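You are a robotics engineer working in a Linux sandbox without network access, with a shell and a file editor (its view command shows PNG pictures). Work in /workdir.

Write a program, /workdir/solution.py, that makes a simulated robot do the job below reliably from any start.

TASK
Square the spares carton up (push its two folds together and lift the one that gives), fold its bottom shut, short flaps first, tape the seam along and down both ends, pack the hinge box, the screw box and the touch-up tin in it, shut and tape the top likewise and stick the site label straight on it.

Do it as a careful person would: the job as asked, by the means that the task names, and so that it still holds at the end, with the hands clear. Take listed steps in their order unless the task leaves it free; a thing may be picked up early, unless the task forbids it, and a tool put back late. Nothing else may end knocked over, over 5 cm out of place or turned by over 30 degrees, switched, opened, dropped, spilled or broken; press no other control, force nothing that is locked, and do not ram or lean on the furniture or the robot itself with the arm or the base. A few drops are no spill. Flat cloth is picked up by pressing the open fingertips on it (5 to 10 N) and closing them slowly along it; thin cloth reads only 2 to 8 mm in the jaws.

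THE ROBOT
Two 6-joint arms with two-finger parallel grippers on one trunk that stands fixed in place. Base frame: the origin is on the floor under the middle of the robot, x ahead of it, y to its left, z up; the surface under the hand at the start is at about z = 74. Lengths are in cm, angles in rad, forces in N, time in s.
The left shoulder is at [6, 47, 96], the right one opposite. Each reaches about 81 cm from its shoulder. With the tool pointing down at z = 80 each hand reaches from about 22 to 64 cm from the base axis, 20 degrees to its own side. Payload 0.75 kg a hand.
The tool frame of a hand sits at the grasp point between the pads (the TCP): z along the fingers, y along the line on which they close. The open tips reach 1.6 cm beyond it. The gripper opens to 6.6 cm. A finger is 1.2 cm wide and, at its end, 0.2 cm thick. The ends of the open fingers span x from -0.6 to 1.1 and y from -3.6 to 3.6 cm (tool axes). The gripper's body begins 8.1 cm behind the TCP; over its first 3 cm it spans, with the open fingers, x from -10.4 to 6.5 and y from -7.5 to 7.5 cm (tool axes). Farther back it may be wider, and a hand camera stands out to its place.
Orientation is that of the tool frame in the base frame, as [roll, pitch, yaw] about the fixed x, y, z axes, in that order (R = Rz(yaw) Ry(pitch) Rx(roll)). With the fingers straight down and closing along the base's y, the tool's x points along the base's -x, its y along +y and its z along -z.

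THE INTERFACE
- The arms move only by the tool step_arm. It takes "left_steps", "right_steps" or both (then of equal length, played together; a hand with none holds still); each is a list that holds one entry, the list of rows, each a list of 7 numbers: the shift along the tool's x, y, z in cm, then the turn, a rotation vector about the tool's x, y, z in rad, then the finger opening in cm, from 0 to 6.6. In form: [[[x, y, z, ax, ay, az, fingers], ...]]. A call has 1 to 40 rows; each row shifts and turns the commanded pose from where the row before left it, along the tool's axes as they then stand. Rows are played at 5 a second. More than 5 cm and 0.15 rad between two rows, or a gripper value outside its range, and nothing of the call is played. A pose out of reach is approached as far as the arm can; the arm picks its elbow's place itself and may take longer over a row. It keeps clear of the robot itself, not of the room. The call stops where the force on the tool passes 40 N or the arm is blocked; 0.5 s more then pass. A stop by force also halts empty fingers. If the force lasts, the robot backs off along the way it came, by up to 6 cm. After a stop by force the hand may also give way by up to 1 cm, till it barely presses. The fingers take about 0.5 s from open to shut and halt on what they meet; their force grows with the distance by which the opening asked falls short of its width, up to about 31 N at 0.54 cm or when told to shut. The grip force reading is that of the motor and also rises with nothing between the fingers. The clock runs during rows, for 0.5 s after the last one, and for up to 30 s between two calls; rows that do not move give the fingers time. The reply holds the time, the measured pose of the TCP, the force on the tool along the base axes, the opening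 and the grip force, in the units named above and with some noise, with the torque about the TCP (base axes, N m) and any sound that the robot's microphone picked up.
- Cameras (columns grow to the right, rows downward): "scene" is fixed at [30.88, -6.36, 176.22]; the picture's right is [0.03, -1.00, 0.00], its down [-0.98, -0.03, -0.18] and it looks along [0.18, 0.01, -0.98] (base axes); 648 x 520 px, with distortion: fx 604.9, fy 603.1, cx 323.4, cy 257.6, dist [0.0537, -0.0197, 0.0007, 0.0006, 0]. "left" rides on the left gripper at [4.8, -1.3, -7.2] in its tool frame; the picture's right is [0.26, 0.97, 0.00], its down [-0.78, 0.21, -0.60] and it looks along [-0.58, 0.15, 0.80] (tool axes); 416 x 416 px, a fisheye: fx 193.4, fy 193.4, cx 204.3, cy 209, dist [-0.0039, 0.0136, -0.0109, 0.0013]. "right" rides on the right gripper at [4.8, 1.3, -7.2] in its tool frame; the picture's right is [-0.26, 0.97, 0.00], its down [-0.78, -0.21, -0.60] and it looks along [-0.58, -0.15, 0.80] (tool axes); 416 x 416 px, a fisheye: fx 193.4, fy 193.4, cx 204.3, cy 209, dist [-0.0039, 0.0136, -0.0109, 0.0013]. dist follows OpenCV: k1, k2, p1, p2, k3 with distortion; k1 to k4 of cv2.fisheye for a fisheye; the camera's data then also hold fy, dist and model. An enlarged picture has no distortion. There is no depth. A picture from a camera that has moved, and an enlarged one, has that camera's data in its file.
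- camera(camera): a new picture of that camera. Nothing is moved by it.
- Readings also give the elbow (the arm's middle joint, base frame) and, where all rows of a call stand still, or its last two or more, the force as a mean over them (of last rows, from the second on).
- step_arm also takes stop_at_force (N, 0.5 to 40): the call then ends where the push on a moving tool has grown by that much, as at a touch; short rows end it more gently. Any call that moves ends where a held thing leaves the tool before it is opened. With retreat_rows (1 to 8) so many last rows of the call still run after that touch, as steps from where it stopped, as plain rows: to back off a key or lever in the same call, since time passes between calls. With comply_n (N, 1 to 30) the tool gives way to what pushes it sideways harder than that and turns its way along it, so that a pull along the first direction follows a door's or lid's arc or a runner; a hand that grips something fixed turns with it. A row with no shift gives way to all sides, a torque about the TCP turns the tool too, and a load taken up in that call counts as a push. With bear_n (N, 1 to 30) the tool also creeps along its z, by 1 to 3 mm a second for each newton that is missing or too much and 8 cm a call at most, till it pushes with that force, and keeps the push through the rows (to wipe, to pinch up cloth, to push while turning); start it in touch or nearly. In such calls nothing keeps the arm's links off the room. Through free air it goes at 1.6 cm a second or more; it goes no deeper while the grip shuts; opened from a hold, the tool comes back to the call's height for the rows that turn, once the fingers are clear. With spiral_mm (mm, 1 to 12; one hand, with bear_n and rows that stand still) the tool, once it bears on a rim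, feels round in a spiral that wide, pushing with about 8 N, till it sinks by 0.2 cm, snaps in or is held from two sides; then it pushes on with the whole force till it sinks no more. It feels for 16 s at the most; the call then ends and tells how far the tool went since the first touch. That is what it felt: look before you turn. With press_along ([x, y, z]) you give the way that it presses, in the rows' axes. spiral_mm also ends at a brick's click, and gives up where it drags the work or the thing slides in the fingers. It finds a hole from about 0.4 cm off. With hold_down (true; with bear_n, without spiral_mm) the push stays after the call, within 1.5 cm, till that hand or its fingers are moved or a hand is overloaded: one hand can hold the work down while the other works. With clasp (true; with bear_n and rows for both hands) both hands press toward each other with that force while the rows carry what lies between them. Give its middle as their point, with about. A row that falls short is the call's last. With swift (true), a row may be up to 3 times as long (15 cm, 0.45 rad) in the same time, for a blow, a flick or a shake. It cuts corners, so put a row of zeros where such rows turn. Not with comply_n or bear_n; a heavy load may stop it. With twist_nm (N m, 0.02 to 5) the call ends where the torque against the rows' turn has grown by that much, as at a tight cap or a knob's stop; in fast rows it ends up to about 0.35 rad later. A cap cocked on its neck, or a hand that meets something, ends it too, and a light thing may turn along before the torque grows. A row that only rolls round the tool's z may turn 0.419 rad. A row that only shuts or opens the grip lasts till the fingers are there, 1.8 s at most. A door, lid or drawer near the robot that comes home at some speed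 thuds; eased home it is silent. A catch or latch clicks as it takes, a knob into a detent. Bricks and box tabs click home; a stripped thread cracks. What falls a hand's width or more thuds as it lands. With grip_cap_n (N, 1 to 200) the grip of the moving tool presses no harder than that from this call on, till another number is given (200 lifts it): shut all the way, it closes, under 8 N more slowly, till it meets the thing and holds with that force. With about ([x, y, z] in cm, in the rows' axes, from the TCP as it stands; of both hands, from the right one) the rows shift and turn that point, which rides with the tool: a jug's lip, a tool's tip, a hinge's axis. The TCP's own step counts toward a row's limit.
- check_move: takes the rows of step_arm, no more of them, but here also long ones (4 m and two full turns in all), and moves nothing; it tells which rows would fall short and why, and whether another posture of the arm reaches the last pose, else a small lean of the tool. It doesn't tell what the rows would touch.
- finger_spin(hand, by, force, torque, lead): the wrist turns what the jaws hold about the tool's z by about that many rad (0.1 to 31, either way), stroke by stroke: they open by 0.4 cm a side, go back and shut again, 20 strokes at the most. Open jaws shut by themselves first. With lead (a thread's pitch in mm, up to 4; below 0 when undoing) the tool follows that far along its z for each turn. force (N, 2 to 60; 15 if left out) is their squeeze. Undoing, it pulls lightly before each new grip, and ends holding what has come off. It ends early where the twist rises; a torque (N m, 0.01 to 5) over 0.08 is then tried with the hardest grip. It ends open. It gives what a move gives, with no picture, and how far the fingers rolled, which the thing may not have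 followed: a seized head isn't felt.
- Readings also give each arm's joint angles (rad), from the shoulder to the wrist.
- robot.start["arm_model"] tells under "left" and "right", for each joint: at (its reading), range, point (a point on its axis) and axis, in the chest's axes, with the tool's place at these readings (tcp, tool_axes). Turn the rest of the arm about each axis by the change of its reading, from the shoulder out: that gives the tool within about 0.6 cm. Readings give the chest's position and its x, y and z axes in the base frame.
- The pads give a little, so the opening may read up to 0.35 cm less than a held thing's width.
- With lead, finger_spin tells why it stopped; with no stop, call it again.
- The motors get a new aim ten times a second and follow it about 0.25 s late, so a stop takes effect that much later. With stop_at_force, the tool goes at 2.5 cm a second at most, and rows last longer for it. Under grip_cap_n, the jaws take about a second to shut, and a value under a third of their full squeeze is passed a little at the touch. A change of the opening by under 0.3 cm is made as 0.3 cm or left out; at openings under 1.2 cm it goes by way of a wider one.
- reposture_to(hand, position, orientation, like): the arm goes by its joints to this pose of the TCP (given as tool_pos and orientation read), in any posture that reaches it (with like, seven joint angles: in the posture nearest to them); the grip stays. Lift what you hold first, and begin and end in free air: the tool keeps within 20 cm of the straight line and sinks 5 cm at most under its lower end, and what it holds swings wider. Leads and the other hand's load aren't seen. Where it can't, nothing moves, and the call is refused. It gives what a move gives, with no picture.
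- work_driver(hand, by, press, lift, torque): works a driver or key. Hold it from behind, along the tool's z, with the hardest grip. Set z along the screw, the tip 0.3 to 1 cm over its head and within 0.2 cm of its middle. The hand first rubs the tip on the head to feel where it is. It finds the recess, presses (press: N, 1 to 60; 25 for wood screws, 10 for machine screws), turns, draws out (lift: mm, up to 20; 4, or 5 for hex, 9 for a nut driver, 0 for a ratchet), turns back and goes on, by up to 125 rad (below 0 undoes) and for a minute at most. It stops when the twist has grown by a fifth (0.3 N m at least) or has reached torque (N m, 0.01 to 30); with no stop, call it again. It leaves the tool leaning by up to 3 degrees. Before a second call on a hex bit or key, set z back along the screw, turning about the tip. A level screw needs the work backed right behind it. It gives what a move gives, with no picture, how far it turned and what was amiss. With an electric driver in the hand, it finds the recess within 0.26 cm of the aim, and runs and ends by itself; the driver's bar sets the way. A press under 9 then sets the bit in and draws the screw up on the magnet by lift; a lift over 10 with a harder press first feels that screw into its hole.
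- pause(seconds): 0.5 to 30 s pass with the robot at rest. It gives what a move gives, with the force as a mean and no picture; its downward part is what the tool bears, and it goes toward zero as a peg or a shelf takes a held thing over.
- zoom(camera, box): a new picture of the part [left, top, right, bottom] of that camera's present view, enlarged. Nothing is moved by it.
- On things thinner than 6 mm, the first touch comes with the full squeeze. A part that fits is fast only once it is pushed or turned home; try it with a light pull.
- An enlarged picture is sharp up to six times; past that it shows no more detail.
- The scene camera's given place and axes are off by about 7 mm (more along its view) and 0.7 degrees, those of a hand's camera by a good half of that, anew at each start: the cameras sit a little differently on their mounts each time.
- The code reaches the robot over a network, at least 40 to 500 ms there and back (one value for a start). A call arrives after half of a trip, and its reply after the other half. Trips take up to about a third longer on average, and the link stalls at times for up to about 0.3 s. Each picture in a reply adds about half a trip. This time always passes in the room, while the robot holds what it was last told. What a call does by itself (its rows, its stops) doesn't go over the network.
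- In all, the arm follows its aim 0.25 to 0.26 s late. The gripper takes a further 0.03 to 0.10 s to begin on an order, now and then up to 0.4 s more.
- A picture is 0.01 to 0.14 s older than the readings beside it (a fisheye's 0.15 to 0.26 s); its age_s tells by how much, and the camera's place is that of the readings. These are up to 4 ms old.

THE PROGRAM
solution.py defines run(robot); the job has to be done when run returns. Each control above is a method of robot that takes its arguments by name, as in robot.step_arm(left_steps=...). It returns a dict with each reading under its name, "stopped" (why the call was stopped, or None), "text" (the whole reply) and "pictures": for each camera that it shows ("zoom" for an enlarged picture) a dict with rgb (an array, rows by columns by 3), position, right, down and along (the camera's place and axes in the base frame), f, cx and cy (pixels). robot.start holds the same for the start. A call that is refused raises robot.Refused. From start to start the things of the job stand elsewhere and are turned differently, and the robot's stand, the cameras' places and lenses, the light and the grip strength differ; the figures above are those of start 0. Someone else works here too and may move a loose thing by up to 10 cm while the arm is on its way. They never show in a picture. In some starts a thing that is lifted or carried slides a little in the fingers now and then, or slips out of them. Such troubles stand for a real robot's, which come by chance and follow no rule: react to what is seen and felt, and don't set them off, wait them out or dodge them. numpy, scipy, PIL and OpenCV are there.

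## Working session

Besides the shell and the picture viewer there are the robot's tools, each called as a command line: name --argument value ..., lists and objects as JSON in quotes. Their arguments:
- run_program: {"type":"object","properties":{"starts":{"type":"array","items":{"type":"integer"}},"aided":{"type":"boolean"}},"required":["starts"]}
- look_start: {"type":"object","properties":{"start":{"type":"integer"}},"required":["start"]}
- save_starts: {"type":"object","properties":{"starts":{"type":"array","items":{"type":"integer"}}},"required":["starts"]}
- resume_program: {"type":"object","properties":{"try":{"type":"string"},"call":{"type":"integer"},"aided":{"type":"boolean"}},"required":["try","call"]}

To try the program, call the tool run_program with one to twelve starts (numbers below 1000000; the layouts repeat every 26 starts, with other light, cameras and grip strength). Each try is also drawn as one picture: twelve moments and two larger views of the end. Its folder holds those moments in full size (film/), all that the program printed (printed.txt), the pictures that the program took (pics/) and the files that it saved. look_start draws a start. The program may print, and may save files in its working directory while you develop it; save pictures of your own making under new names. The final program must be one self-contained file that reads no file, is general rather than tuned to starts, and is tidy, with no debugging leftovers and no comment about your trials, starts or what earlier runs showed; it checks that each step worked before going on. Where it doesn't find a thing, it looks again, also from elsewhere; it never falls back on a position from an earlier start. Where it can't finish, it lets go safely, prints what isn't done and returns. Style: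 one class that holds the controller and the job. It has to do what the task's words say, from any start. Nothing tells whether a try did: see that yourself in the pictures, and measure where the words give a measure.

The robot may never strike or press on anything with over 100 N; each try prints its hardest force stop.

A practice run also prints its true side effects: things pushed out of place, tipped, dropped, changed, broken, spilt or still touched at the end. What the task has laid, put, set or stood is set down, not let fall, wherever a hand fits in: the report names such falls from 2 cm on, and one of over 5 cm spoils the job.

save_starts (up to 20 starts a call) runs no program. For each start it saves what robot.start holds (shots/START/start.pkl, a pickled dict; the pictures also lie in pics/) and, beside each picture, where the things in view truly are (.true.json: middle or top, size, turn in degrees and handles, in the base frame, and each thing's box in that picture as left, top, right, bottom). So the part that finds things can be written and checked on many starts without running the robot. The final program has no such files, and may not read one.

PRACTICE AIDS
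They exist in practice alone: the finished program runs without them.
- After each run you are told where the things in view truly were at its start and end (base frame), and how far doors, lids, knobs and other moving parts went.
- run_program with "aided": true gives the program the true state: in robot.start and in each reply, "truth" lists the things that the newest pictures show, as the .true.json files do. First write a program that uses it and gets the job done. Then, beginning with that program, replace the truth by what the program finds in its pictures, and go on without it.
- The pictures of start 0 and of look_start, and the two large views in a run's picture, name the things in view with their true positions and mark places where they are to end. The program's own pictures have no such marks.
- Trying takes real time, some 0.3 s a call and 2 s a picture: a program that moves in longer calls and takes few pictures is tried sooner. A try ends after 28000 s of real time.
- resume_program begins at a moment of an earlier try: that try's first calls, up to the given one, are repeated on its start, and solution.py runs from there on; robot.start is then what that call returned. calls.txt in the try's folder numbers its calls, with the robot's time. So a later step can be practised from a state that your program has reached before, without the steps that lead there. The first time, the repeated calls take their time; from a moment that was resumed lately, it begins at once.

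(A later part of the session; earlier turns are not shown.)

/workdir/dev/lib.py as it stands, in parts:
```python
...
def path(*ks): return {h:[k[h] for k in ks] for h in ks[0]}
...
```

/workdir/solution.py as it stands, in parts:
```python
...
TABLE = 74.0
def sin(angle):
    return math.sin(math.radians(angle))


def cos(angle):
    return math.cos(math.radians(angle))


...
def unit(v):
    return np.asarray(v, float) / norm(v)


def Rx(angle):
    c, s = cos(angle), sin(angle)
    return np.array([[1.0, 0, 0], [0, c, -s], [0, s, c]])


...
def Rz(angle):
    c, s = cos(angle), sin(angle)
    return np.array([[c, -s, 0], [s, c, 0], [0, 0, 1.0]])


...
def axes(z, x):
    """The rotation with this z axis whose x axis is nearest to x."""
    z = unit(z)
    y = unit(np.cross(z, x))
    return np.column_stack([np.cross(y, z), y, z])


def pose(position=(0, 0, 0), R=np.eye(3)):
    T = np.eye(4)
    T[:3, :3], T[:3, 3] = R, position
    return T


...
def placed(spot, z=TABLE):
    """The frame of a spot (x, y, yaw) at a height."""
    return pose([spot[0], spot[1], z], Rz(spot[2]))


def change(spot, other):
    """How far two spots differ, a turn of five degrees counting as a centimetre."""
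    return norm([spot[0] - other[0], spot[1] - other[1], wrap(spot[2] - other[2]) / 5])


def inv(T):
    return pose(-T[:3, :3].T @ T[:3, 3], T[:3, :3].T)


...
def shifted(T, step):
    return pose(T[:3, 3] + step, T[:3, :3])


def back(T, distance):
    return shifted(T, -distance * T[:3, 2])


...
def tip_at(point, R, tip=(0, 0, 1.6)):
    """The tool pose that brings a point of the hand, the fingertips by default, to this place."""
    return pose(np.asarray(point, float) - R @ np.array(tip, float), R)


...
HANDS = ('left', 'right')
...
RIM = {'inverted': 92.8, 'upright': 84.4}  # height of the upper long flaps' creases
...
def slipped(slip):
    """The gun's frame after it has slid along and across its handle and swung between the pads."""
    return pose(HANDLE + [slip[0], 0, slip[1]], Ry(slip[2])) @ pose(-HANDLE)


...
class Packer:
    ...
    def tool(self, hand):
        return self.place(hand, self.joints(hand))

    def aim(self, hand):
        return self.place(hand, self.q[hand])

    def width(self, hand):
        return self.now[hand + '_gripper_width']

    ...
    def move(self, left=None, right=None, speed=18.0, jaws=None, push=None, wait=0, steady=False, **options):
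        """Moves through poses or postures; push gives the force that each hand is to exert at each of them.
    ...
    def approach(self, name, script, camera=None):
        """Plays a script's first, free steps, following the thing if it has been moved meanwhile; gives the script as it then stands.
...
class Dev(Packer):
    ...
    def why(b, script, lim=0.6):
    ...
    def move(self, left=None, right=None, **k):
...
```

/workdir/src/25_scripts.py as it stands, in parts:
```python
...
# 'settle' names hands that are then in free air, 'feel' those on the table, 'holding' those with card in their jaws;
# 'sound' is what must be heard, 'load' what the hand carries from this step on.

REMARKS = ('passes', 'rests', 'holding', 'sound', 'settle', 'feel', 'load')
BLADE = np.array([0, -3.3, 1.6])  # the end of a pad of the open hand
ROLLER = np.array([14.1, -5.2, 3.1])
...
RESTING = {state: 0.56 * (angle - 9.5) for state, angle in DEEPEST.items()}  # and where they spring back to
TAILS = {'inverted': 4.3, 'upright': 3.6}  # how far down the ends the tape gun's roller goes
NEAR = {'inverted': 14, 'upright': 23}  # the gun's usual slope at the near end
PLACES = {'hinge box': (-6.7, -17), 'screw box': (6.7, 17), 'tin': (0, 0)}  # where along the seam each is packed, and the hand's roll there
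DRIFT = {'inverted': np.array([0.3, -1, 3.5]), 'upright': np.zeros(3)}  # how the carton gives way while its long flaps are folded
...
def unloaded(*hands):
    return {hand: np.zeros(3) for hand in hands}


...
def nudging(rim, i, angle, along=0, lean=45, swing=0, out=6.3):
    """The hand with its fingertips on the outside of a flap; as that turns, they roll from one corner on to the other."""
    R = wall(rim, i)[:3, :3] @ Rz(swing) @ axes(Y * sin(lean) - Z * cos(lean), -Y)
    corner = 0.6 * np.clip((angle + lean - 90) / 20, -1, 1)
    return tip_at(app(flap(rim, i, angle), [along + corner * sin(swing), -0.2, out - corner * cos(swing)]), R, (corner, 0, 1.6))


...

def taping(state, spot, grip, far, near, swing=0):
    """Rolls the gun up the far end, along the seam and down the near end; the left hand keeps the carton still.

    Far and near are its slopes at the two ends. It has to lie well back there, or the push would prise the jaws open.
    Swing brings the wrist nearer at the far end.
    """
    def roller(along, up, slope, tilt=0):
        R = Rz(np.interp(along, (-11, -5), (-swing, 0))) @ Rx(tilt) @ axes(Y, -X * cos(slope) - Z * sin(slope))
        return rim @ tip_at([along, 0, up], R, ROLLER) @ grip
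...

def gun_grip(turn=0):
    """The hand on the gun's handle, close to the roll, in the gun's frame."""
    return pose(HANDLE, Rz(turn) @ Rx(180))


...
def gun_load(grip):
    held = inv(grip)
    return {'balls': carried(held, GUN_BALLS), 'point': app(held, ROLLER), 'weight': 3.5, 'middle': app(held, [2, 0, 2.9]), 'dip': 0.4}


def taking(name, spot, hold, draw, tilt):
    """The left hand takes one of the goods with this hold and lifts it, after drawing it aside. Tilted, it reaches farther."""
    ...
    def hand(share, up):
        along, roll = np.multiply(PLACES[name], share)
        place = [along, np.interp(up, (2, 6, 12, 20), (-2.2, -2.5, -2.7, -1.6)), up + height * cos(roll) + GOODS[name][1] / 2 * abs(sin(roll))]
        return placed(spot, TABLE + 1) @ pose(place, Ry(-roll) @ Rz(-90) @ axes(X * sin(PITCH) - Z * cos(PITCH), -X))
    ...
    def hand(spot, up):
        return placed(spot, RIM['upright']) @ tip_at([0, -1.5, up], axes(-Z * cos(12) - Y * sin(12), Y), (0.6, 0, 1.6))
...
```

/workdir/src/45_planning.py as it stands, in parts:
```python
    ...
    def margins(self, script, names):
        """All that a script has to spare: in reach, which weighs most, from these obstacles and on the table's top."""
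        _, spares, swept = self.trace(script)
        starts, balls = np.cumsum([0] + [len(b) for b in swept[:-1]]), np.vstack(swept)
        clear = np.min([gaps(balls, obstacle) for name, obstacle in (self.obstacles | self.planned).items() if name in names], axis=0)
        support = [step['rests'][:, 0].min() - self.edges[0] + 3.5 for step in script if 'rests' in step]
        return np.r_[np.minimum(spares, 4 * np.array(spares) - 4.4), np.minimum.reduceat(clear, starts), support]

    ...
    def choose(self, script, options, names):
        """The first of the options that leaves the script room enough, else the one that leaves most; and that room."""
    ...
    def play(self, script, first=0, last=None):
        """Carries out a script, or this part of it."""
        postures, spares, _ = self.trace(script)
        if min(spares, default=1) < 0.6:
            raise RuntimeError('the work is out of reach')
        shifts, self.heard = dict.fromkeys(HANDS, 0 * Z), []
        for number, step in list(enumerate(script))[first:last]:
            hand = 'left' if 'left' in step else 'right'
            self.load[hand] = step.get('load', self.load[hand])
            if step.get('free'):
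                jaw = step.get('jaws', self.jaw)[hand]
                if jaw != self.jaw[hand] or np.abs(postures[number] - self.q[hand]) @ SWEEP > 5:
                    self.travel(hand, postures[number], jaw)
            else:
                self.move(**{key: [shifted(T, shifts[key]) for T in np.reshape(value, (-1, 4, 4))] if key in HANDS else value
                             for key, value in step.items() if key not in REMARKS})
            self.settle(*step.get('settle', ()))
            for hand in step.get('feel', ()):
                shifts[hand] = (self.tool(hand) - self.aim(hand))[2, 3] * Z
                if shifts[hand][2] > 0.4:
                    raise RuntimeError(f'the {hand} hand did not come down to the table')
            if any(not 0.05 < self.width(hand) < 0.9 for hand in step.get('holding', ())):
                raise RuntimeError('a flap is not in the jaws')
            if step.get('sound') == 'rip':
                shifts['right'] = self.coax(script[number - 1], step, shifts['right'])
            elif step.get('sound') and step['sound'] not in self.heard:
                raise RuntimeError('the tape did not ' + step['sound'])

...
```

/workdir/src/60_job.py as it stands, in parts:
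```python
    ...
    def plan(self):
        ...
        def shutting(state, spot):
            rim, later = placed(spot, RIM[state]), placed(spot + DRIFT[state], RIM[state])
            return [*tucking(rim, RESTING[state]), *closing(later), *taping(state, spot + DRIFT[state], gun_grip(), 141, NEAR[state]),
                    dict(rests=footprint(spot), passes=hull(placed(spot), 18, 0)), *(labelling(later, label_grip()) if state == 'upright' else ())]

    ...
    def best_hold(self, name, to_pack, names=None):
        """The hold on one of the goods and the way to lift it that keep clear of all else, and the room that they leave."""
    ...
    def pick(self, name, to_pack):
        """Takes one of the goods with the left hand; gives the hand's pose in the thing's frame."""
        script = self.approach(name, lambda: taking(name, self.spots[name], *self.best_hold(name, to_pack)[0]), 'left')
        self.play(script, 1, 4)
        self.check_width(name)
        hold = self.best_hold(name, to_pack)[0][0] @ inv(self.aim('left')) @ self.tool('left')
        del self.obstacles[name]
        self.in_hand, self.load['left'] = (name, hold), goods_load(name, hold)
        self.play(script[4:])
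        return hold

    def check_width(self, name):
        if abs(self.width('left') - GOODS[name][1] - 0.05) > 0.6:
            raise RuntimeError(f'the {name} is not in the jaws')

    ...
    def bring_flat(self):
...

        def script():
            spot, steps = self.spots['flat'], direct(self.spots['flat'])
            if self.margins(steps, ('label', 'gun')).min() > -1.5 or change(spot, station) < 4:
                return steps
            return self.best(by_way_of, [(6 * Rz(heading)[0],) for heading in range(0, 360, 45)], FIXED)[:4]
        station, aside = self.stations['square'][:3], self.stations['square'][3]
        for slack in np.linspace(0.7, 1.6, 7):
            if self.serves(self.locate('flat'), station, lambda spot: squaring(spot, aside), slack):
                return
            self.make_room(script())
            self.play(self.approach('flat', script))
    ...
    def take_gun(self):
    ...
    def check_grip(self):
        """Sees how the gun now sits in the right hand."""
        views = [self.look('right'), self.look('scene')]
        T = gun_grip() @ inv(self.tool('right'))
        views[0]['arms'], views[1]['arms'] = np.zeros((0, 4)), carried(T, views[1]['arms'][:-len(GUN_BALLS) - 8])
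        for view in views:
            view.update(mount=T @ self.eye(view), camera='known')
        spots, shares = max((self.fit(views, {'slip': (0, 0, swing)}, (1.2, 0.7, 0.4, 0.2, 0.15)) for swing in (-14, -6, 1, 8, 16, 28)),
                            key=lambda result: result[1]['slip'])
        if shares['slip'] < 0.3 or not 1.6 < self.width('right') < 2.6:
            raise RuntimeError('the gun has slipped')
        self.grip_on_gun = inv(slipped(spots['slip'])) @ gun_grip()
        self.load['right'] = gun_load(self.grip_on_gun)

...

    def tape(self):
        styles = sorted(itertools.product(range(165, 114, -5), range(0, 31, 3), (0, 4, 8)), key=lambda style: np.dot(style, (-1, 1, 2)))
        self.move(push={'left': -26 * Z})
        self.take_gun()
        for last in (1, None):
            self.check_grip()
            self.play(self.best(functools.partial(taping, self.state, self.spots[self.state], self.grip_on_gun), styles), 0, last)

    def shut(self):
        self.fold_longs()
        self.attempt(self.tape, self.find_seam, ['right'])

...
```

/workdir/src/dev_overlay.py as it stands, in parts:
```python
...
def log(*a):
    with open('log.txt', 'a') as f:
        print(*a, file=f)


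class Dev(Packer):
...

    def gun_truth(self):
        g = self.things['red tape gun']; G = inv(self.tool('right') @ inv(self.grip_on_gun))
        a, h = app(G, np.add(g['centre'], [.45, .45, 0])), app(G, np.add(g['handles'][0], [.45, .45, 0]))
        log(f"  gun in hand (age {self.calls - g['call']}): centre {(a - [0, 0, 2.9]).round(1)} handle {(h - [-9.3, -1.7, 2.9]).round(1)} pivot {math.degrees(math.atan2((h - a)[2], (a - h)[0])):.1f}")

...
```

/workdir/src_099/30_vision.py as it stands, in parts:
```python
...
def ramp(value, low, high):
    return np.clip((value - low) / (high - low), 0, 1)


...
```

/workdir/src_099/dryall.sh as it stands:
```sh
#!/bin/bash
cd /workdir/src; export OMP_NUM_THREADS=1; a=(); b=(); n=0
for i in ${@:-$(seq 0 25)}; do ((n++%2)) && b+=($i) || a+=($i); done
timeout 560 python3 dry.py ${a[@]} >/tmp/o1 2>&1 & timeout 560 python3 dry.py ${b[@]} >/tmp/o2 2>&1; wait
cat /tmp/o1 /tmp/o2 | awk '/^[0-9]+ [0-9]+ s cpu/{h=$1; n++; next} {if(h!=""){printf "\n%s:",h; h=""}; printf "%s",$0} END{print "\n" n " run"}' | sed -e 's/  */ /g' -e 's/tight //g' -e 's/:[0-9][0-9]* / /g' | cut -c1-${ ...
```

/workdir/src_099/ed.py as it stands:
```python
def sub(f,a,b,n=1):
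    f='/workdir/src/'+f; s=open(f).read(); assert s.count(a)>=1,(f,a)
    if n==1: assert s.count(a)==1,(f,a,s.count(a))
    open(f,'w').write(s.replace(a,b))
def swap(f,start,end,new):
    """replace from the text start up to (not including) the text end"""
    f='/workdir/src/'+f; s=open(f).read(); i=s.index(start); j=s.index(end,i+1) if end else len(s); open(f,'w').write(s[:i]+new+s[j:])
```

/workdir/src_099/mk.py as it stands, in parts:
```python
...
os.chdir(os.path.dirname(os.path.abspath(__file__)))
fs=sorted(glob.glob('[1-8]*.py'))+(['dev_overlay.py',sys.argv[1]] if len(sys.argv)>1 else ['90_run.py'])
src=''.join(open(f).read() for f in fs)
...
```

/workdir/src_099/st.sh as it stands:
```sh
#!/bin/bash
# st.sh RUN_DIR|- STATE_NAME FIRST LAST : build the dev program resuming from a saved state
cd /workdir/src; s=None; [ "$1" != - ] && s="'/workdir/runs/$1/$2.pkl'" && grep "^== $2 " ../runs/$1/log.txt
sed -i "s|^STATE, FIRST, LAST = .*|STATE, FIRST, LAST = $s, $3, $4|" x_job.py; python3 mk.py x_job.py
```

View /tmp/a.png

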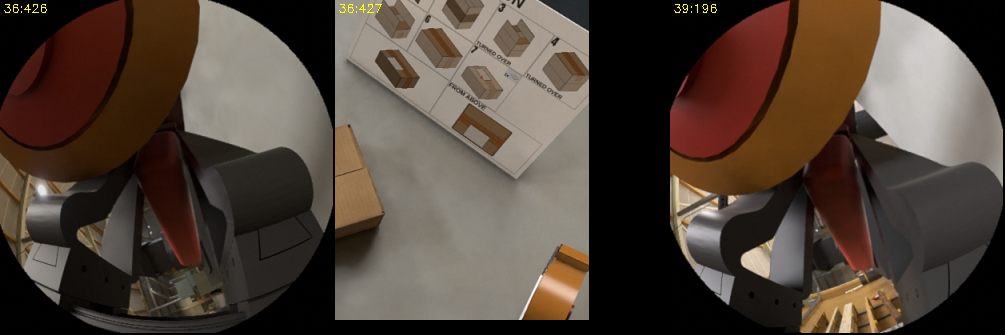

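```bash
cd /workdir/src; cat > /tmp/e.py <<'E'
from ed import *
swap('25_scripts.py', "def taping(", "def gun_grip(", '''def taping(state, spot, grip, far=(141, 0), near=27, heel=0, prised=0, aside=0):
    """Rolls the gun up the far end, along the seam and down the near end, and tips its blade into the tape; the left hand keeps the carton still.

    Far (with a swing that brings the wrist nearer) and near are the gun's slopes at the ends, heel is its tilt on the lid. Unless it lies
    well back at the ends, the push prises the jaws open; prised is how far that has turned it in them.
    """
    def roller(along, up, slope, tilt=0):
        R = Rz(np.interp(along, (-11, -5), (-far[1], 0))) @ Rx(tilt) @ axes(Y, -X * cos(slope) - Z * sin(slope))
        return rim @ tip_at([along, aside, up], R, ROLLER) @ grip

    def far_end(along, depth, less=0):
        roll_on_table = 118 + 5 * (RIM[state] - TABLE - depth)
        return roller(along, 0.29 * prised - depth, min(far[0], roll_on_table) - less)

    def lid(along, up, slope):
        return roller(along, up, slope, heel * ramp(along, -11, -3)) @ pose(R=Rz(prised))

    def near_end(along, depth):
        slope = max(-10, near - 3.2 * (TAILS[state] - depth))
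        return roller(along, -depth, slope, np.clip(1.3 * (slope - 15), 0, 16))

    def lifted(*poses):
        return dict(right=poses, push=unloaded('right'), speed=6)

    def pressed(force, way, poses):
        return [dict(right=T, push={'right': rim[:3, :3] @ force}, speed=5, rolls=rim[:3, :3] @ way) for T in poses]

    def seam(first, last):
        return pressed(-8 * Z, X, [lid(min(along + 0.8, 1.15 * along + 1.8, 11.6), 1.3, 79 - along) for along in range(first, last + 1, 2)])
    rim, tail = placed(spot, RIM[state]), TAILS[state]
    hold = nudging(rim, 3, 90, 3, 43, 25, 3.1)
    return [dict(right=far_end(-16, 5, 12), free=True, load=gun_load(grip)),
            dict(lifted(far_end(-14.4, 4.7, 3)), settle=['right']),
            *pressed(7 * X, Z, [far_end(-13.6, depth) for depth in (4.5, 2.2, 0.4)]),
            lifted(far_end(-13.9, 0.4, 2), far_end(-14, -2.2, 14), lid(-12.4, 2.5, 105), lid(-11.2, 2.4, 90)),
            *seam(-11, -3),
            dict(push=unloaded('left')),
            dict(left=back(hold, 5), jaws={'left': 0}, free=True), dict(left=hold, speed=8),
            dict(push={'left': -19 * Z}),
            *seam(-1, 11),
            dict(lifted(lid(11.8, 1.9, 67), roller(14.4, 2, 35), near_end(14.6, 1.1)), push={'right': 0 * Z, 'left': -24 * Z}),
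            *pressed(-7 * X, -Z, [near_end(13.6, depth) for depth in np.linspace(1.3, tail, 3)]),
            dict(right=[near_end(13.6, tail), roller(13.6, -tail, 62)], push={'right': -2 * rim[:3, 0]}, speed=8),
            lifted(roller(18, -3, 58), roller(19, 9, 62)),
            dict(push=unloaded('left')), dict(left=back(hold, 5))]


def retracing(before, step, gain):
    """Rolls over the last stretch of the tape again, so much harder and a little farther."""
    T, force = step['right'], step['push']['right']
    start = before['right'] if 'rolls' in before else T
    return [dict(push=unloaded('right')),
            dict(right=[shifted(start, -0.5 * unit(force)), start, shifted(T, 0.5 * step['rolls'])], push={'right': np.outer((0, gain, gain), force)}, speed=5)]


''')
sub('25_scripts.py', "TAILS = {'inverted': 4.3, 'upright': 3.6}  # how far down the ends the tape gun's roller goes\nNEAR = {'inverted': 14, 'upright': 23}  # the gun's usual slope at the near end\n",
 """TAILS = {'inverted': 5.2, 'upright': 4.0}  # how far down the near end the tape gun's roller goes
NEAR = {'inverted': 14, 'upright': 24}  # the gun's usual slope there
TAPING = {'heel': (0, 4, 8, 12), 'near': range(3, 34, 3),
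          'far': sorted(itertools.product(range(115, 166, 5), (0, 4, 8)), key=lambda style: 2 * style[1] - style[0])}
""")
sub('25_scripts.py', "# 'sound' is what must be heard, 'load'", "# 'rolls' is the way in which the gun lays tape, 'load'")
sub('25_scripts.py', "'holding', 'sound', 'settle'", "'holding', 'rolls', 'settle'")
swap('45_planning.py', "            if step.get('sound') == 'rip':", None, "")
sub('45_planning.py', "shifts, self.heard = dict.fromkeys(HANDS, 0 * Z), []", "shifts = dict.fromkeys(HANDS, 0 * Z)")
sub('60_job.py', "gun_grip(), 141, NEAR[state])", "gun_grip(), near=NEAR[state])")
swap('60_job.py', "    def tape(self):", "    def shut(self):", '''    def tape_script(self):
        """The script for taping, in the style that suits this bench and the way in which the gun now sits in the hand."""
        self.check_grip()
        if self.grip_on_gun[2, 2] > -cos(20):
            raise RuntimeError('the gun has swung too far in the jaws')
        script = functools.partial(taping, self.state, self.spots[self.state], self.grip_on_gun)
        for name, values in TAPING.items():
            (value,), _ = self.choose(lambda value: script(**{name: value}), zip(values), ('plate', 'label', 'leaflet'))
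            script = functools.partial(script, **{name: value})
        return script

    def prised(self):
        """How far the gun is turned between the jaws, to judge by their width."""
        return 48 * max(0, self.width('right') - 2.2)

    def lay_tape(self, script, number, aside):
        """Plays a step of the taping, and again harder and to each side till the tape is heard to take; gives how far aside that was."""
        rips, step = self.heard.count('rip'), script(prised=self.prised(), aside=aside)[number]
        self.play([step])
        if 'rolls' not in step or self.heard.count('rip') > rips:
            return aside
        if step['rolls'][2] < 0 and 'rolls' in script()[number - 1] and self.prised() > 5:  # the roller has run ahead
            return aside
        for gain, more in ((1.25, 0), (1.25, 1.1), (1.25, -1.1), (1.5, 0), (1.5, 1.6), (1.5, -1.6)):
            steps = script(prised=self.prised(), aside=aside + more)
            self.play(retracing(steps[number - 1], steps[number], gain if self.prised() < 5 else 1))
            if self.heard.count('rip') > rips:
                return aside + more
        return None

    def tape(self):
        """Tapes the carton. One silent stretch may have been laid along with the one before it, but not two."""
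        self.move(push={'left': -26 * Z})
        self.take_gun()
        self.play(self.tape_script()(), 0, 1)
        script, aside, silent, self.heard = self.tape_script(), 0, True, []
        for number, step in list(enumerate(script()))[1:]:
            taken = self.lay_tape(script, number, aside)
            if taken is None and silent:
                raise RuntimeError('the tape does not take')
            if 'rolls' in step:
                aside, silent = (aside, True) if taken is None else (taken, False)
        if 'snap' not in self.heard:
            raise RuntimeError('the tape was not cut')

''')
sub('60_job.py', """for swing in (-14, -6, 1, 8, 16, 28)),
                            key=lambda result: result[1]['slip'])""", """for swing in (-12, -3, 6, 16, 28, 40)),
                            key=lambda result: result[1]['slip'] - 0.006 * abs(result[0]['slip'][2]))""")
sub('60_job.py', """        script = self.approach(name, lambda: taking(name, self.spots[name], *self.best_hold(name, to_pack)[0]), 'left')
        self.play(script, 1, 4)
        self.check_width(name)
        hold = self.best_hold(name, to_pack)[0][0] @ inv(self.aim('left')) @ self.tool('left')
""", """        def script():
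            if not chosen or change(chosen['spot'], self.spots[name]) >= 1.5:
                chosen.update(spot=self.spots[name], style=self.best_hold(name, to_pack)[0])
            return taking(name, self.spots[name], *chosen['style'])
        chosen = {}
        steps = self.approach(name, script, 'left')
        self.play(steps, 1, 4)
        self.check_width(name)
        hold = chosen['style'][0] @ inv(self.aim('left')) @ self.tool('left')
""")
sub('60_job.py', "        self.play(script[4:])\n", "        self.play(steps[4:])\n")
E
PYTHONPATH=. python3 /tmp/e.py; ./st.sh - - 0 99; grep -n "def ramp" -A2 30_vision.py; cat > /tmp/t.py <<'E'
import sys; sys.path.insert(0,'/workdir')
import solution as S
from solution import *
for f in ('101_start50/6t','101_start27/6t','101_start36/13t'):
  b=S.Dev(None,f'/workdir/runs/{f}.pkl')
  for sw in (-10,0,8,14,20):
    g=inv(slipped((0,0,sw)))@gun_grip()
    print(f,sw,[round(b.margins(taping(b.state,b.spots[b.state],g,heel=h),('plate','label','leaflet')).min(),1).item() for h in (-8,-4,0,4,8,12)], b.why(taping(b.state,b.spots[b.state],g),1.3))
E
python3 /tmp/t.py
```

```text
36:def ramp(value, low, high):
37-    return np.clip((value - low) / (high - low), 0, 1)
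38-
101_start50/6t -10 [4.7, 4.7, 4.7, 4.7, 4.7, 4.7] 
101_start50/6t 0 [4.7, 4.7, 4.7, 4.5, 2.0, 1.1] 
101_start50/6t 8 [4.7, 4.6, 2.0, 1.1, -3.8, -2.3] r16sing=1.3 r17sing=1.2 r18sing=1.2
101_start50/6t 14 [3.4, 1.7, -1.0, -6.8, -0.0, 1.8] r10sing=1.3 r15sing=0.9 r16sing=0.6 r17sing=0.4 r18sing=0.6 r19sing=1.0
101_start50/6t 20 [1.3, -2.8, -1.8, 1.5, 2.4, 3.3] r10sing=1.1 r15sing=0.7 r16sing=0.4 r17sing=0.3 r18sing=0.7 r19sing=1.1
101_start27/6t -10 [4.7, 4.7, 4.7, 4.7, 4.7, 4.7] 
101_start27/6t 0 [4.7, 4.7, 4.7, 3.8, 1.8, 0.0] 
101_start27/6t 8 [4.5, 4.0, 1.8, 0.2, -5.8, -1.7] r16sing=1.2 r17sing=1.0 r18sing=1.0 r19sing=1.2
101_start27/6t 14 [2.8, 1.5, -2.4, -6.6, 0.1, 1.8] r10sing=1.2 r15sing=0.8 r16sing=0.5 r17sing=0.3 r18sing=0.4 r19sing=0.8 r20sing=1.2
101_start27/6t 20 [0.5, -6.0, -1.9, 1.5, 2.5, 2.6] r10sing=1.2 r15sing=0.8 r16sing=0.4 r17sing=0.3 r18sing=0.6 r19sing=1.0
101_start36/13t -10 [0.7, 0.7, 0.7, 0.7, 0.7, 0.7] 
101_start36/13t 0 [1.0, 1.0, 1.0, 1.0, 1.0, 1.0] 
101_start36/13t 8 [1.2, 1.2, 1.2, 1.2, 1.2, 1.2] 
101_start36/13t 14 [-1.6, -1.6, -1.6, -1.6, -1.6, -6.2] r0strength=1.0 r1strength=0.7 r2strength=0.9 r3strength=0.9 r4strength=0.9 r5strength=0.9
101_start36/13t 20 [-5.6, -5.6, -5.6, -5.6, -5.6, -5.6] r0strength=0.1 r1strength=-0.3 r2strength=-0.2 r3strength=-0.2 r4strength=-0.2 r5strength=-0.1 r15sing=1.1 r16sing=0.9 r17sing=0.8 r18sing=0.9 r19sing=1.1
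```

```bash
cd /workdir/src; sed -i "s/'heel': (0, 4, 8, 12)/'heel': (0, -4, -8, -12)/" 25_scripts.py; python3 - <<'E'
from ed import *
sub('dev_overlay.py', "    def gun_truth(self):", """    def tape_script(self):
        s = super().tape_script(); log('  style', s.keywords); return s

    def lay_tape(self, script, number, aside):
        c, h = self.calls, len(self.heard); r = super().lay_tape(script, number, aside)
        if 'rolls' in script()[number] or self.heard[h:]: log('  cell', number, (self.calls - c - 1) // 2, r, round(self.prised()), *self.heard[h:])
        return r

    def gun_truth(self):""")
E
./st.sh - - 0 99; ./dryall.sh 1 5 11 19; grep -h style /tmp/dry/{1,5,11,19}/log.txt | uniq; cat > ../cx.py <<'E'
"""cx.py RUN...: one line per taping: cells ('.' = rip at once, digit = coaxes, X = silent, _ = skipped, /n = prised)"""
import sys,glob,re
for r in sys.argv[1:]:
  for d in sorted(glob.glob(f'/workdir/runs/{r}_start*')):
    out=[];last=0
    for l in open(d+'/log.txt'):
        w=l.split()
        if l.startswith('####'): st=w[1]
        if l.startswith('  slip'): sw=w[-1]
        if l.startswith('  style'): sty=','.join(re.findall(r'-?\d+',l))
        if l.startswith('  cell'):
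            n=int(w[1])
            if n==2: out.append(f'{d.split("start")[1]}:{st} sw{sw} {sty} '); last=0
            if n in (6,23): out[-1]+=' | '
            out[-1]+=('' if n>25 else 'X' if w[3]=='None' else '_' if 'rip' not in w else w[2] if w[2]!='0' else '.')+('r' if n>25 and 'rip' in w else '')+(f'S{n}' if 'snap' in w else '')
            if abs(int(w[4])-last)>1: last=int(w[4]); out[-1]+=f'({last})'
        if 'TROUBLE' in l and out and st in ('6','13'): out[-1]+=' !'+l[8:36]
    print(*out,sep='\n')
E
```

```text
4 run
  style {'heel': 0, 'near': 6, 'far': (165, 0)}
  style {'heel': 0, 'near': 27, 'far': (165, 4)}
  style {'heel': 0, 'near': 6, 'far': (150, 0)}
  style {'heel': 0, 'near': 27, 'far': (165, 0)}
  style {'heel': 0, 'near': 6, 'far': (150, 0)}
  style {'heel': 0, 'near': 27, 'far': (165, 8)}
  style {'heel': 0, 'near': 6, 'far': (165, 0)}
  style {'heel': 0, 'near': 27, 'far': (165, 4)}
```

run_program --starts '[44,36,33,50,40,27]' --aided true

```text
start 44: the program ran to its end; ended at 841 s after 350 calls; force stops 0; side effects: site carton front bottom is still touched; site tape gun is still touched; picture: runs/104_start44/film.png
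truly, at the start (base frame, cm): hinge box middle [45.1, 16.9, 75.8], turned -96.0 degrees; spares carton inside top [37.7, -14.9, 82.8], turned -54.0 degrees; screw box middle [34.3, 11.7, 75.9], turned -124.0 degrees; touch-up tin middle [33.2, 21.3, 76.0], turned -146.0 degrees; site label middle [58.2, 20.2, 81.5], turned -95.0 degrees; spares carton left bottom flap middle [31.9, -14.8, 74.9], turned to 0.0 degrees (shut 90.0, open 0.0); spares carton left wall middle [39.2, -9.5, 74.9], turned to 2.0 degrees (shut 90.0, open 0.0); spares carton front bottom flap middle [33.7, -17.8, 74.2], turned to 0.0 degrees (shut 90.0, open 0.0); spares carton left top flap middle [46.4, -4.1, 74.9], turned to 0.0 degrees (shut 90.0, open 0.0); spares carton front top flap middle [48.8, -6.7, 74.2], turned to 0.0 degrees (shut 90.0, open 0.0); spares carton back bottom flap middle [43.7, -31.5, 75.2], turned to 0.0 degrees (shut 90.0, open 0.0); spares carton back wall middle [51.3, -26.0, 75.2], turned to 178.0 degrees (shut 90.0, open 0.0); spares carton back top flap middle [58.9, -20.4, 75.2], turned to 0.0 degrees (shut 90.0, open 0.0)
truly, at the end (base frame, cm): spares carton middle [33.9, -15.7, 87.6], turned -35.0 degrees; hinge box middle [44.9, 31.9, 75.8], turned 1.0 degrees; spares carton inside top [38.8, -8.6, 92.1], turned -35.0 degrees; screw box middle [31.1, 33.6, 75.9], turned 1.0 degrees; touch-up tin middle [40.6, 41.8, 76.0], turned -146.0 degrees; site label middle [58.2, 20.2, 81.5], turned -95.0 degrees; spares carton left bottom flap middle [32.4, -4.1, 92.3], turned to 90.0 degrees (shut 90.0, open 0.0); red tape gun middle [63.7, -23.0, 87.4], turned 147.0 degrees; spares carton front bottom flap middle [36.4, -12.2, 92.7], turned to 90.3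 degrees (shut 90.0, open 0.0); spares carton left wall middle [28.8, -1.6, 87.6], turned to 90.0 degrees (shut 90.0, open 0.0); spares carton back bottom flap middle [42.2, -3.8, 95.8], turned to 42.1 degrees (shut 90.0, open 0.0); spares carton right bottom flap middle [45.3, -13.1, 92.3], turned to 90.0 degrees (shut 90.0, open 0.0); spares carton back wall middle [43.8, -1.5, 87.6], turned to 90.0 degrees (shut 90.0, open 0.0); spares carton left top flap middle [28.8, -1.7, 78.6], turned to 0.2 degrees (shut 90.0, open 0.0); spares carton front top flap middle [33.9, -15.7, 78.3], turned to 0.4 degrees (shut 90.0, open 0.0); spares carton right wall middle [48.8, -15.5, 87.6], turned to 90.0 degrees (shut 90.0, open 0.0)
truly, parts that move: spares carton left bottom flap turns from 90 (shut) to 0 (open) degrees: 0 at the start, -17.5 to 138.6 on the way, 90 at the end; spares carton left wall turns from 90 (shut) to 0 (open) degrees: 2 at the start, 2 to 135 on the way, 90 at the end; spares carton front bottom flap turns from 90 (shut) to 0 (open) degrees: 0 at the start, -1.5 to 90.3 on the way, 90.3 at the end; spares carton left top flap turns from 90 (shut) to 0 (open) degrees: 0 at the start, 0 to 0.2 on the way, 0.2 at the end; spares carton front top flap turns from 90 (shut) to 0 (open) degrees: 0 at the start, -5.8 to 1.5 on the way, 0.4 at the end; spares carton back bottom flap turns from 90 (shut) to 0 (open) degrees: 0 at the start, -0.4 to 90.3 on the way, 42.1 at the end; spares carton back wall turns from 90 (shut) to 0 (open) degrees: 178 at the start, 45 to 178 on the way, 90 at the end; spares carton back top flap turns from 90 (shut) to 0 (open) degrees: 0 at the start, 0 to 17.6 on the way, 9.1 at the end

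start 36: the program ran to its end; ended at 1227 s after 540 calls; force stops 0; side effects: none; picture: runs/104_start36/film.png
truly, at the start (base frame, cm): hinge box middle [45.1, 8.9, 75.8], turned 98.0 degrees; spares carton inside top [40.5, -11.5, 82.8], turned -90.0 degrees; screw box middle [38.4, 25.3, 75.9], turned -87.0 degrees; touch-up tin middle [28.6, 16.1, 76.0], turned -62.0 degrees; site label middle [55.5, 13.0, 81.5], turned -90.0 degrees; spares carton left bottom flap middle [36.0, -8.0, 74.9], turned to 0.0 degrees (shut 90.0, open 0.0); spares carton front bottom flap middle [35.6, -11.5, 74.2], turned to 0.0 degrees (shut 90.0, open 0.0); spares carton left wall middle [45.0, -8.0, 74.9], turned to 2.0 degrees (shut 90.0, open 0.0); spares carton back bottom flap middle [35.6, -28.5, 75.2], turned to 0.0 degrees (shut 90.0, open 0.0); spares carton back wall middle [45.0, -28.5, 75.2], turned to 178.0 degrees (shut 90.0, open 0.0); spares carton left top flap middle [54.0, -8.0, 74.9], turned to 0.0 degrees (shut 90.0, open 0.0); spares carton front top flap middle [54.4, -11.5, 74.2], turned to 0.0 degrees (shut 90.0, open 0.0); label feeder middle [58.1, 13.0, 77.7], turned -90.0 degrees; spares carton back top flap middle [54.4, -28.5, 75.2], turned to 0.0 degrees (shut 90.0, open 0.0)
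truly, at the end (base frame, cm): spares carton middle [37.0, -19.5, 79.2], turned 146.0 degrees; site label middle [44.1, -9.1, 84.5], turned -127.0 degrees; spares carton front top flap middle [39.4, -15.9, 84.3], turned to 90.2 degrees (shut 90.0, open 0.0); red tape gun middle [47.2, -52.7, 76.9], turned 5.0 degrees; spares carton left top flap middle [48.1, -16.7, 83.9], turned to 90.0 degrees (shut 90.0, open 0.0); spares carton right top flap middle [35.2, -7.6, 83.9], turned to 90.0 degrees (shut 90.0, open 0.0); spares carton left wall middle [51.7, -19.0, 79.2], turned to 88.0 degrees (shut 90.0, open 0.0); spares carton back top flap middle [43.9, -8.4, 84.3], turned to 90.3 degrees (shut 90.0, open 0.0)
truly, parts that move: spares carton left bottom flap turns from 90 (shut) to 0 (open) degrees: 0 at the start, -15.8 to 139.4 on the way, 89.7 at the end; spares carton front bottom flap turns from 90 (shut) to 0 (open) degrees: 0 at the start, -3.2 to 90.3 on the way, 90 at the end; spares carton left wall turns from 90 (shut) to 0 (open) degrees: 2 at the start, 2 to 135 on the way, 88 at the end; spares carton back bottom flap turns from 90 (shut) to 0 (open) degrees: 0 at the start, -0.8 to 90.3 on the way, 90 at the end; spares carton back wall turns from 90 (shut) to 0 (open) degrees: 178 at the start, 45 to 178 on the way, 92 at the end; spares carton left top flap turns from 90 (shut) to 0 (open) degrees: 0 at the start, 0 to 129.8 on the way, 90 at the end; spares carton front top flap turns from 90 (shut) to 0 (open) degrees: 0 at the start, -8.7 to 90.3 on the way, 90.2 at the end; spares carton back top flap turns from 90 (shut) to 0 (open) degrees: 0 at the start, -3.7 to 90.3 on the way, 90.3 at the end
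The carton is packed, taped and labelled.

start 33: the program ran to its end; ended at 1297 s after 569 calls; force stops 0; side effects: none; picture: runs/104_start33/film.png
truly, at the start (base frame, cm): hinge box middle [43.2, 15.8, 75.8], turned 116.0 degrees; spares carton inside top [43.5, -13.3, 82.8], turned -99.0 degrees; screw box middle [29.9, 6.6, 75.9], turned -31.0 degrees; touch-up tin middle [31.5, 23.5, 76.0], turned -74.0 degrees; site label middle [55.5, 13.0, 81.5], turned -90.0 degrees; spares carton front bottom flap middle [38.7, -12.5, 74.2], turned to 0.0 degrees (shut 90.0, open 0.0); spares carton left bottom flap middle [39.6, -9.1, 74.9], turned to 0.0 degrees (shut 90.0, open 0.0); spares carton back bottom flap middle [36.0, -29.3, 75.2], turned to 0.0 degrees (shut 90.0, open 0.0); spares carton left wall middle [48.5, -10.6, 74.9], turned to 2.0 degrees (shut 90.0, open 0.0); spares carton back wall middle [45.2, -30.8, 75.2], turned to 178.0 degrees (shut 90.0, open 0.0); spares carton front top flap middle [57.2, -15.5, 74.2], turned to 0.0 degrees (shut 90.0, open 0.0); spares carton left top flap middle [57.4, -12.0, 74.9], turned to 0.0 degrees (shut 90.0, open 0.0); spares carton back top flap middle [54.5, -32.3, 75.2], turned to 0.0 degrees (shut 90.0, open 0.0); label feeder middle [58.1, 13.0, 77.7], turned -90.0 degrees; red tape gun middle [45.9, -53.3, 76.9], turned 5.0 degrees
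truly, at the end (base frame, cm): spares carton middle [36.2, -18.8, 79.2], turned 145.0 degrees; site label middle [43.3, -8.7, 84.5], turned -126.0 degrees; spares carton front top flap middle [38.7, -15.3, 84.3], turned to 90.2 degrees (shut 90.0, open 0.0); red tape gun middle [46.4, -53.8, 76.9], turned 6.0 degrees; spares carton left top flap middle [47.5, -16.1, 83.9], turned to 90.0 degrees (shut 90.0, open 0.0); spares carton left wall middle [51.1, -18.6, 79.2], turned to 89.3 degrees (shut 90.0, open 0.0); spares carton right top flap middle [34.6, -7.1, 83.9], turned to 90.0 degrees (shut 90.0, open 0.0); spares carton back top flap middle [43.5, -8.0, 84.3], turned to 90.3 degrees (shut 90.0, open 0.0)
truly, parts that move: spares carton front bottom flap turns from 90 (shut) to 0 (open) degrees: 0 at the start, -1.4 to 90.3 on the way, 90 at the end; spares carton left bottom flap turns from 90 (shut) to 0 (open) degrees: 0 at the start, -16.8 to 138.4 on the way, 89.7 at the end; spares carton back bottom flap turns from 90 (shut) to 0 (open) degrees: 0 at the start, -0.3 to 90.3 on the way, 90 at the end; spares carton left wall turns from 90 (shut) to 0 (open) degrees: 2 at the start, 2 to 135 on the way, 89.3 at the end; spares carton back wall turns from 90 (shut) to 0 (open) degrees: 178 at the start, 45 to 178 on the way, 90.7 at the end; spares carton front top flap turns from 90 (shut) to 0 (open) degrees: 0 at the start, -1.9 to 90.3 on the way, 90.2 at the end; spares carton left top flap turns from 90 (shut) to 0 (open) degrees: 0 at the start, 0 to 129.9 on the way, 90 at the end; spares carton back top flap turns from 90 (shut) to 0 (open) degrees: 0 at the start, -1.4 to 90.3 on the way, 90.3 at the end
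The carton is packed, taped and labelled.

start 50: the program ran to its end; ended at 1072 s after 502 calls; force stops 0; side effects: none; picture: runs/104_start50/film.png
truly, at the start (base frame, cm): spares carton middle [45.5, -7.0, 74.2], turned -79.0 degrees; hinge box middle [51.6, 26.9, 75.8], turned 124.0 degrees; spares carton inside top [41.2, -7.8, 82.8], turned -79.0 degrees; screw box middle [42.2, 13.2, 75.9], turned -167.0 degrees; touch-up tin middle [37.6, 27.2, 76.0], turned -78.0 degrees; site label middle [64.6, 18.8, 81.5], turned -90.0 degrees; spares carton left bottom flap middle [36.0, -5.3, 74.9], turned to 0.0 degrees (shut 90.0, open 0.0); spares carton front bottom flap middle [36.3, -8.8, 74.2], turned to 0.0 degrees (shut 90.0, open 0.0); spares carton left wall middle [44.8, -3.5, 74.9], turned to 2.0 degrees (shut 90.0, open 0.0); label feeder middle [67.2, 18.8, 77.7], turned -90.0 degrees; spares carton back bottom flap middle [39.7, -25.5, 75.2], turned to 0.0 degrees (shut 90.0, open 0.0); spares carton back wall middle [48.9, -23.6, 75.2], turned to 178.0 degrees (shut 90.0, open 0.0); spares carton left top flap middle [53.6, -1.7, 74.9], turned to 0.0 degrees (shut 90.0, open 0.0); spares carton front top flap middle [54.7, -5.1, 74.2], turned to 0.0 degrees (shut 90.0, open 0.0); spares carton back top flap middle [58.1, -21.7, 75.2], turned to 0.0 degrees (shut 90.0, open 0.0)
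truly, at the end (base frame, cm): spares carton middle [36.5, -19.2, 79.2], turned 147.0 degrees; site label middle [44.1, -8.4, 84.5], turned -123.0 degrees; spares carton front top flap middle [38.9, -15.6, 84.3], turned to 90.1 degrees (shut 90.0, open 0.0); spares carton left top flap middle [47.5, -16.2, 83.9], turned to 90.0 degrees (shut 90.0, open 0.0); spares carton right top flap middle [34.5, -7.4, 83.9], turned to 90.0 degrees (shut 90.0, open 0.0); red tape gun middle [50.6, -60.8, 76.9], turned 25.0 degrees; spares carton left wall middle [51.2, -18.4, 79.2], turned to 87.9 degrees (shut 90.0, open 0.0); spares carton back top flap middle [43.1, -8.0, 84.3], turned to 90.3 degrees (shut 90.0, open 0.0)
truly, parts that move: spares carton left bottom flap turns from 90 (shut) to 0 (open) degrees: 0 at the start, -16.6 to 137.4 on the way, 89.7 at the end; spares carton front bottom flap turns from 90 (shut) to 0 (open) degrees: 0 at the start, -3.8 to 90.3 on the way, 90 at the end; spares carton left wall turns from 90 (shut) to 0 (open) degrees: 2 at the start, 2 to 135 on the way, 87.9 at the end; spares carton back bottom flap turns from 90 (shut) to 0 (open) degrees: 0 at the start, -0.3 to 90.3 on the way, 90 at the end; spares carton back wall turns from 90 (shut) to 0 (open) degrees: 178 at the start, 45 to 178 on the way, 92.1 at the end; spares carton left top flap turns from 90 (shut) to 0 (open) degrees: 0 at the start, -0.5 to 129.8 on the way, 90 at the end; spares carton front top flap turns from 90 (shut) to 0 (open) degrees: 0 at the start, -2.1 to 90.3 on the way, 90.1 at the end; spares carton back top flap turns from 90 (shut) to 0 (open) degrees: 0 at the start, -0.9 to 90.3 on the way, 90.3 at the end
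The carton is packed, taped and labelled.

start 40: the program ran to its end; ended at 1267 s after 513 calls; force stops 0; side effects: none; picture: runs/104_start40/film.png
truly, at the start (base frame, cm): hinge box middle [43.5, 23.5, 75.8], turned -46.0 degrees; spares carton inside top [39.0, -6.8, 82.8], turned -91.0 degrees; screw box middle [45.1, 11.7, 75.9], turned -92.0 degrees; touch-up tin middle [30.0, 23.1, 76.0], turned 79.0 degrees; site label middle [55.5, 13.0, 81.5], turned -90.0 degrees; spares carton front bottom flap middle [34.1, -6.7, 74.2], turned to 0.0 degrees (shut 90.0, open 0.0); spares carton left bottom flap middle [34.6, -3.2, 74.9], turned to 0.0 degrees (shut 90.0, open 0.0); spares carton back bottom flap middle [33.7, -23.6, 75.2], turned to 0.0 degrees (shut 90.0, open 0.0); spares carton left wall middle [43.6, -3.4, 74.9], turned to 2.0 degrees (shut 90.0, open 0.0); spares carton back wall middle [43.1, -23.9, 75.2], turned to 178.0 degrees (shut 90.0, open 0.0); spares carton left top flap middle [52.6, -3.6, 74.9], turned to 0.0 degrees (shut 90.0, open 0.0); spares carton front top flap middle [52.9, -7.1, 74.2], turned to 0.0 degrees (shut 90.0, open 0.0); spares carton back top flap middle [52.5, -24.1, 75.2], turned to 0.0 degrees (shut 90.0, open 0.0); label feeder middle [58.1, 13.0, 77.7], turned -90.0 degrees
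truly, at the end (base frame, cm): spares carton middle [36.4, -19.0, 79.2], turned 146.0 degrees; site label middle [43.5, -8.3, 84.5], turned -124.0 degrees; spares carton front top flap middle [38.8, -15.4, 84.3], turned to 90.2 degrees (shut 90.0, open 0.0); red tape gun middle [46.1, -53.0, 76.9], turned 5.0 degrees; spares carton left top flap middle [47.7, -16.1, 83.9], turned to 90.0 degrees (shut 90.0, open 0.0); spares carton right top flap middle [34.6, -7.3, 83.9], turned to 90.0 degrees (shut 90.0, open 0.0); spares carton left wall middle [51.3, -18.4, 79.2], turned to 89.3 degrees (shut 90.0, open 0.0)
truly, parts that move: spares carton front bottom flap turns from 90 (shut) to 0 (open) degrees: 0 at the start, -2.6 to 90.3 on the way, 90 at the end; spares carton left bottom flap turns from 90 (shut) to 0 (open) degrees: 0 at the start, -18 to 138.5 on the way, 89.7 at the end; spares carton back bottom flap turns from 90 (shut) to 0 (open) degrees: 0 at the start, -0.4 to 90.3 on the way, 90 at the end; spares carton left wall turns from 90 (shut) to 0 (open) degrees: 2 at the start, 2 to 135 on the way, 89.3 at the end; spares carton back wall turns from 90 (shut) to 0 (open) degrees: 178 at the start, 45 to 178 on the way, 90.7 at the end; spares carton left top flap turns from 90 (shut) to 0 (open) degrees: 0 at the start, 0 to 129.7 on the way, 90 at the end; spares carton front top flap turns from 90 (shut) to 0 (open) degrees: 0 at the start, -1.6 to 90.3 on the way, 90.2 at the end; spares carton back top flap turns from 90 (shut) to 0 (open) degrees: 0 at the start, -3.5 to 90.3 on the way, 90.3 at the end
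The carton is packed, taped and labelled.

start 27: the program ran to its end; ended at 1160 s after 504 calls; force stops 0; side effects: none; picture: runs/104_start27/film.png
truly, at the start (base frame, cm): spares carton middle [45.0, -1.5, 74.2], turned -90.0 degrees; hinge box middle [38.5, 15.8, 75.8], turned 174.0 degrees; spares carton inside top [40.5, -1.5, 82.8], turned -90.0 degrees; screw box middle [28.6, 33.2, 75.9], turned 3.0 degrees; touch-up tin middle [29.2, 24.1, 76.0], turned 175.0 degrees; site label middle [55.5, 23.0, 81.5], turned -90.0 degrees; spares carton front bottom flap middle [35.6, -1.5, 74.2], turned to 0.0 degrees (shut 90.0, open 0.0); spares carton left bottom flap middle [36.0, 2.0, 74.9], turned to 0.0 degrees (shut 90.0, open 0.0); spares carton back bottom flap middle [35.6, -18.5, 75.2], turned to 0.0 degrees (shut 90.0, open 0.0); spares carton left wall middle [45.0, 2.0, 74.9], turned to 2.0 degrees (shut 90.0, open 0.0); spares carton back wall middle [45.0, -18.5, 75.2], turned to 178.0 degrees (shut 90.0, open 0.0); label feeder middle [58.1, 23.0, 77.7], turned -90.0 degrees; spares carton left top flap middle [54.0, 2.0, 74.9], turned to 0.0 degrees (shut 90.0, open 0.0); spares carton front top flap middle [54.4, -1.5, 74.2], turned to 0.0 degrees (shut 90.0, open 0.0); spares carton back top flap middle [54.4, -18.5, 75.2], turned to 0.0 degrees (shut 90.0, open 0.0); red tape gun middle [45.9, -43.3, 76.9], turned 5.0 degrees
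truly, at the end (base frame, cm): spares carton middle [35.9, -18.8, 79.2], turned 145.0 degrees; site label middle [43.9, -8.2, 84.5], turned -124.0 degrees; spares carton front top flap middle [38.4, -15.3, 84.3], turned to 90.2 degrees (shut 90.0, open 0.0); red tape gun middle [47.4, -43.7, 76.9], turned 12.0 degrees; spares carton left top flap middle [47.3, -16.2, 83.9], turned to 90.0 degrees (shut 90.0, open 0.0); spares carton left wall middle [50.8, -18.7, 79.2], turned to 89.9 degrees (shut 90.0, open 0.0); spares carton right top flap middle [34.4, -7.2, 83.9], turned to 90.0 degrees (shut 90.0, open 0.0)
truly, parts that move: spares carton front bottom flap turns from 90 (shut) to 0 (open) degrees: 0 at the start, -2.9 to 90.3 on the way, 90 at the end; spares carton left bottom flap turns from 90 (shut) to 0 (open) degrees: 0 at the start, -15.9 to 139.1 on the way, 89.7 at the end; spares carton back bottom flap turns from 90 (shut) to 0 (open) degrees: 0 at the start, -0.9 to 90.3 on the way, 90 at the end; spares carton left wall turns from 90 (shut) to 0 (open) degrees: 2 at the start, 2 to 135 on the way, 89.9 at the end; spares carton back wall turns from 90 (shut) to 0 (open) degrees: 178 at the start, 45 to 178 on the way, 90.1 at the end; spares carton left top flap turns from 90 (shut) to 0 (open) degrees: 0 at the start, -0.6 to 129.8 on the way, 90 at the end; spares carton front top flap turns from 90 (shut) to 0 (open) degrees: 0 at the start, -2.3 to 90.3 on the way, 90.2 at the end; spares carton back top flap turns from 90 (shut) to 0 (open) degrees: 0 at the start, -2.6 to 90.3 on the way, 90.3 at the end
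The carton is packed, taped and labelled.
```

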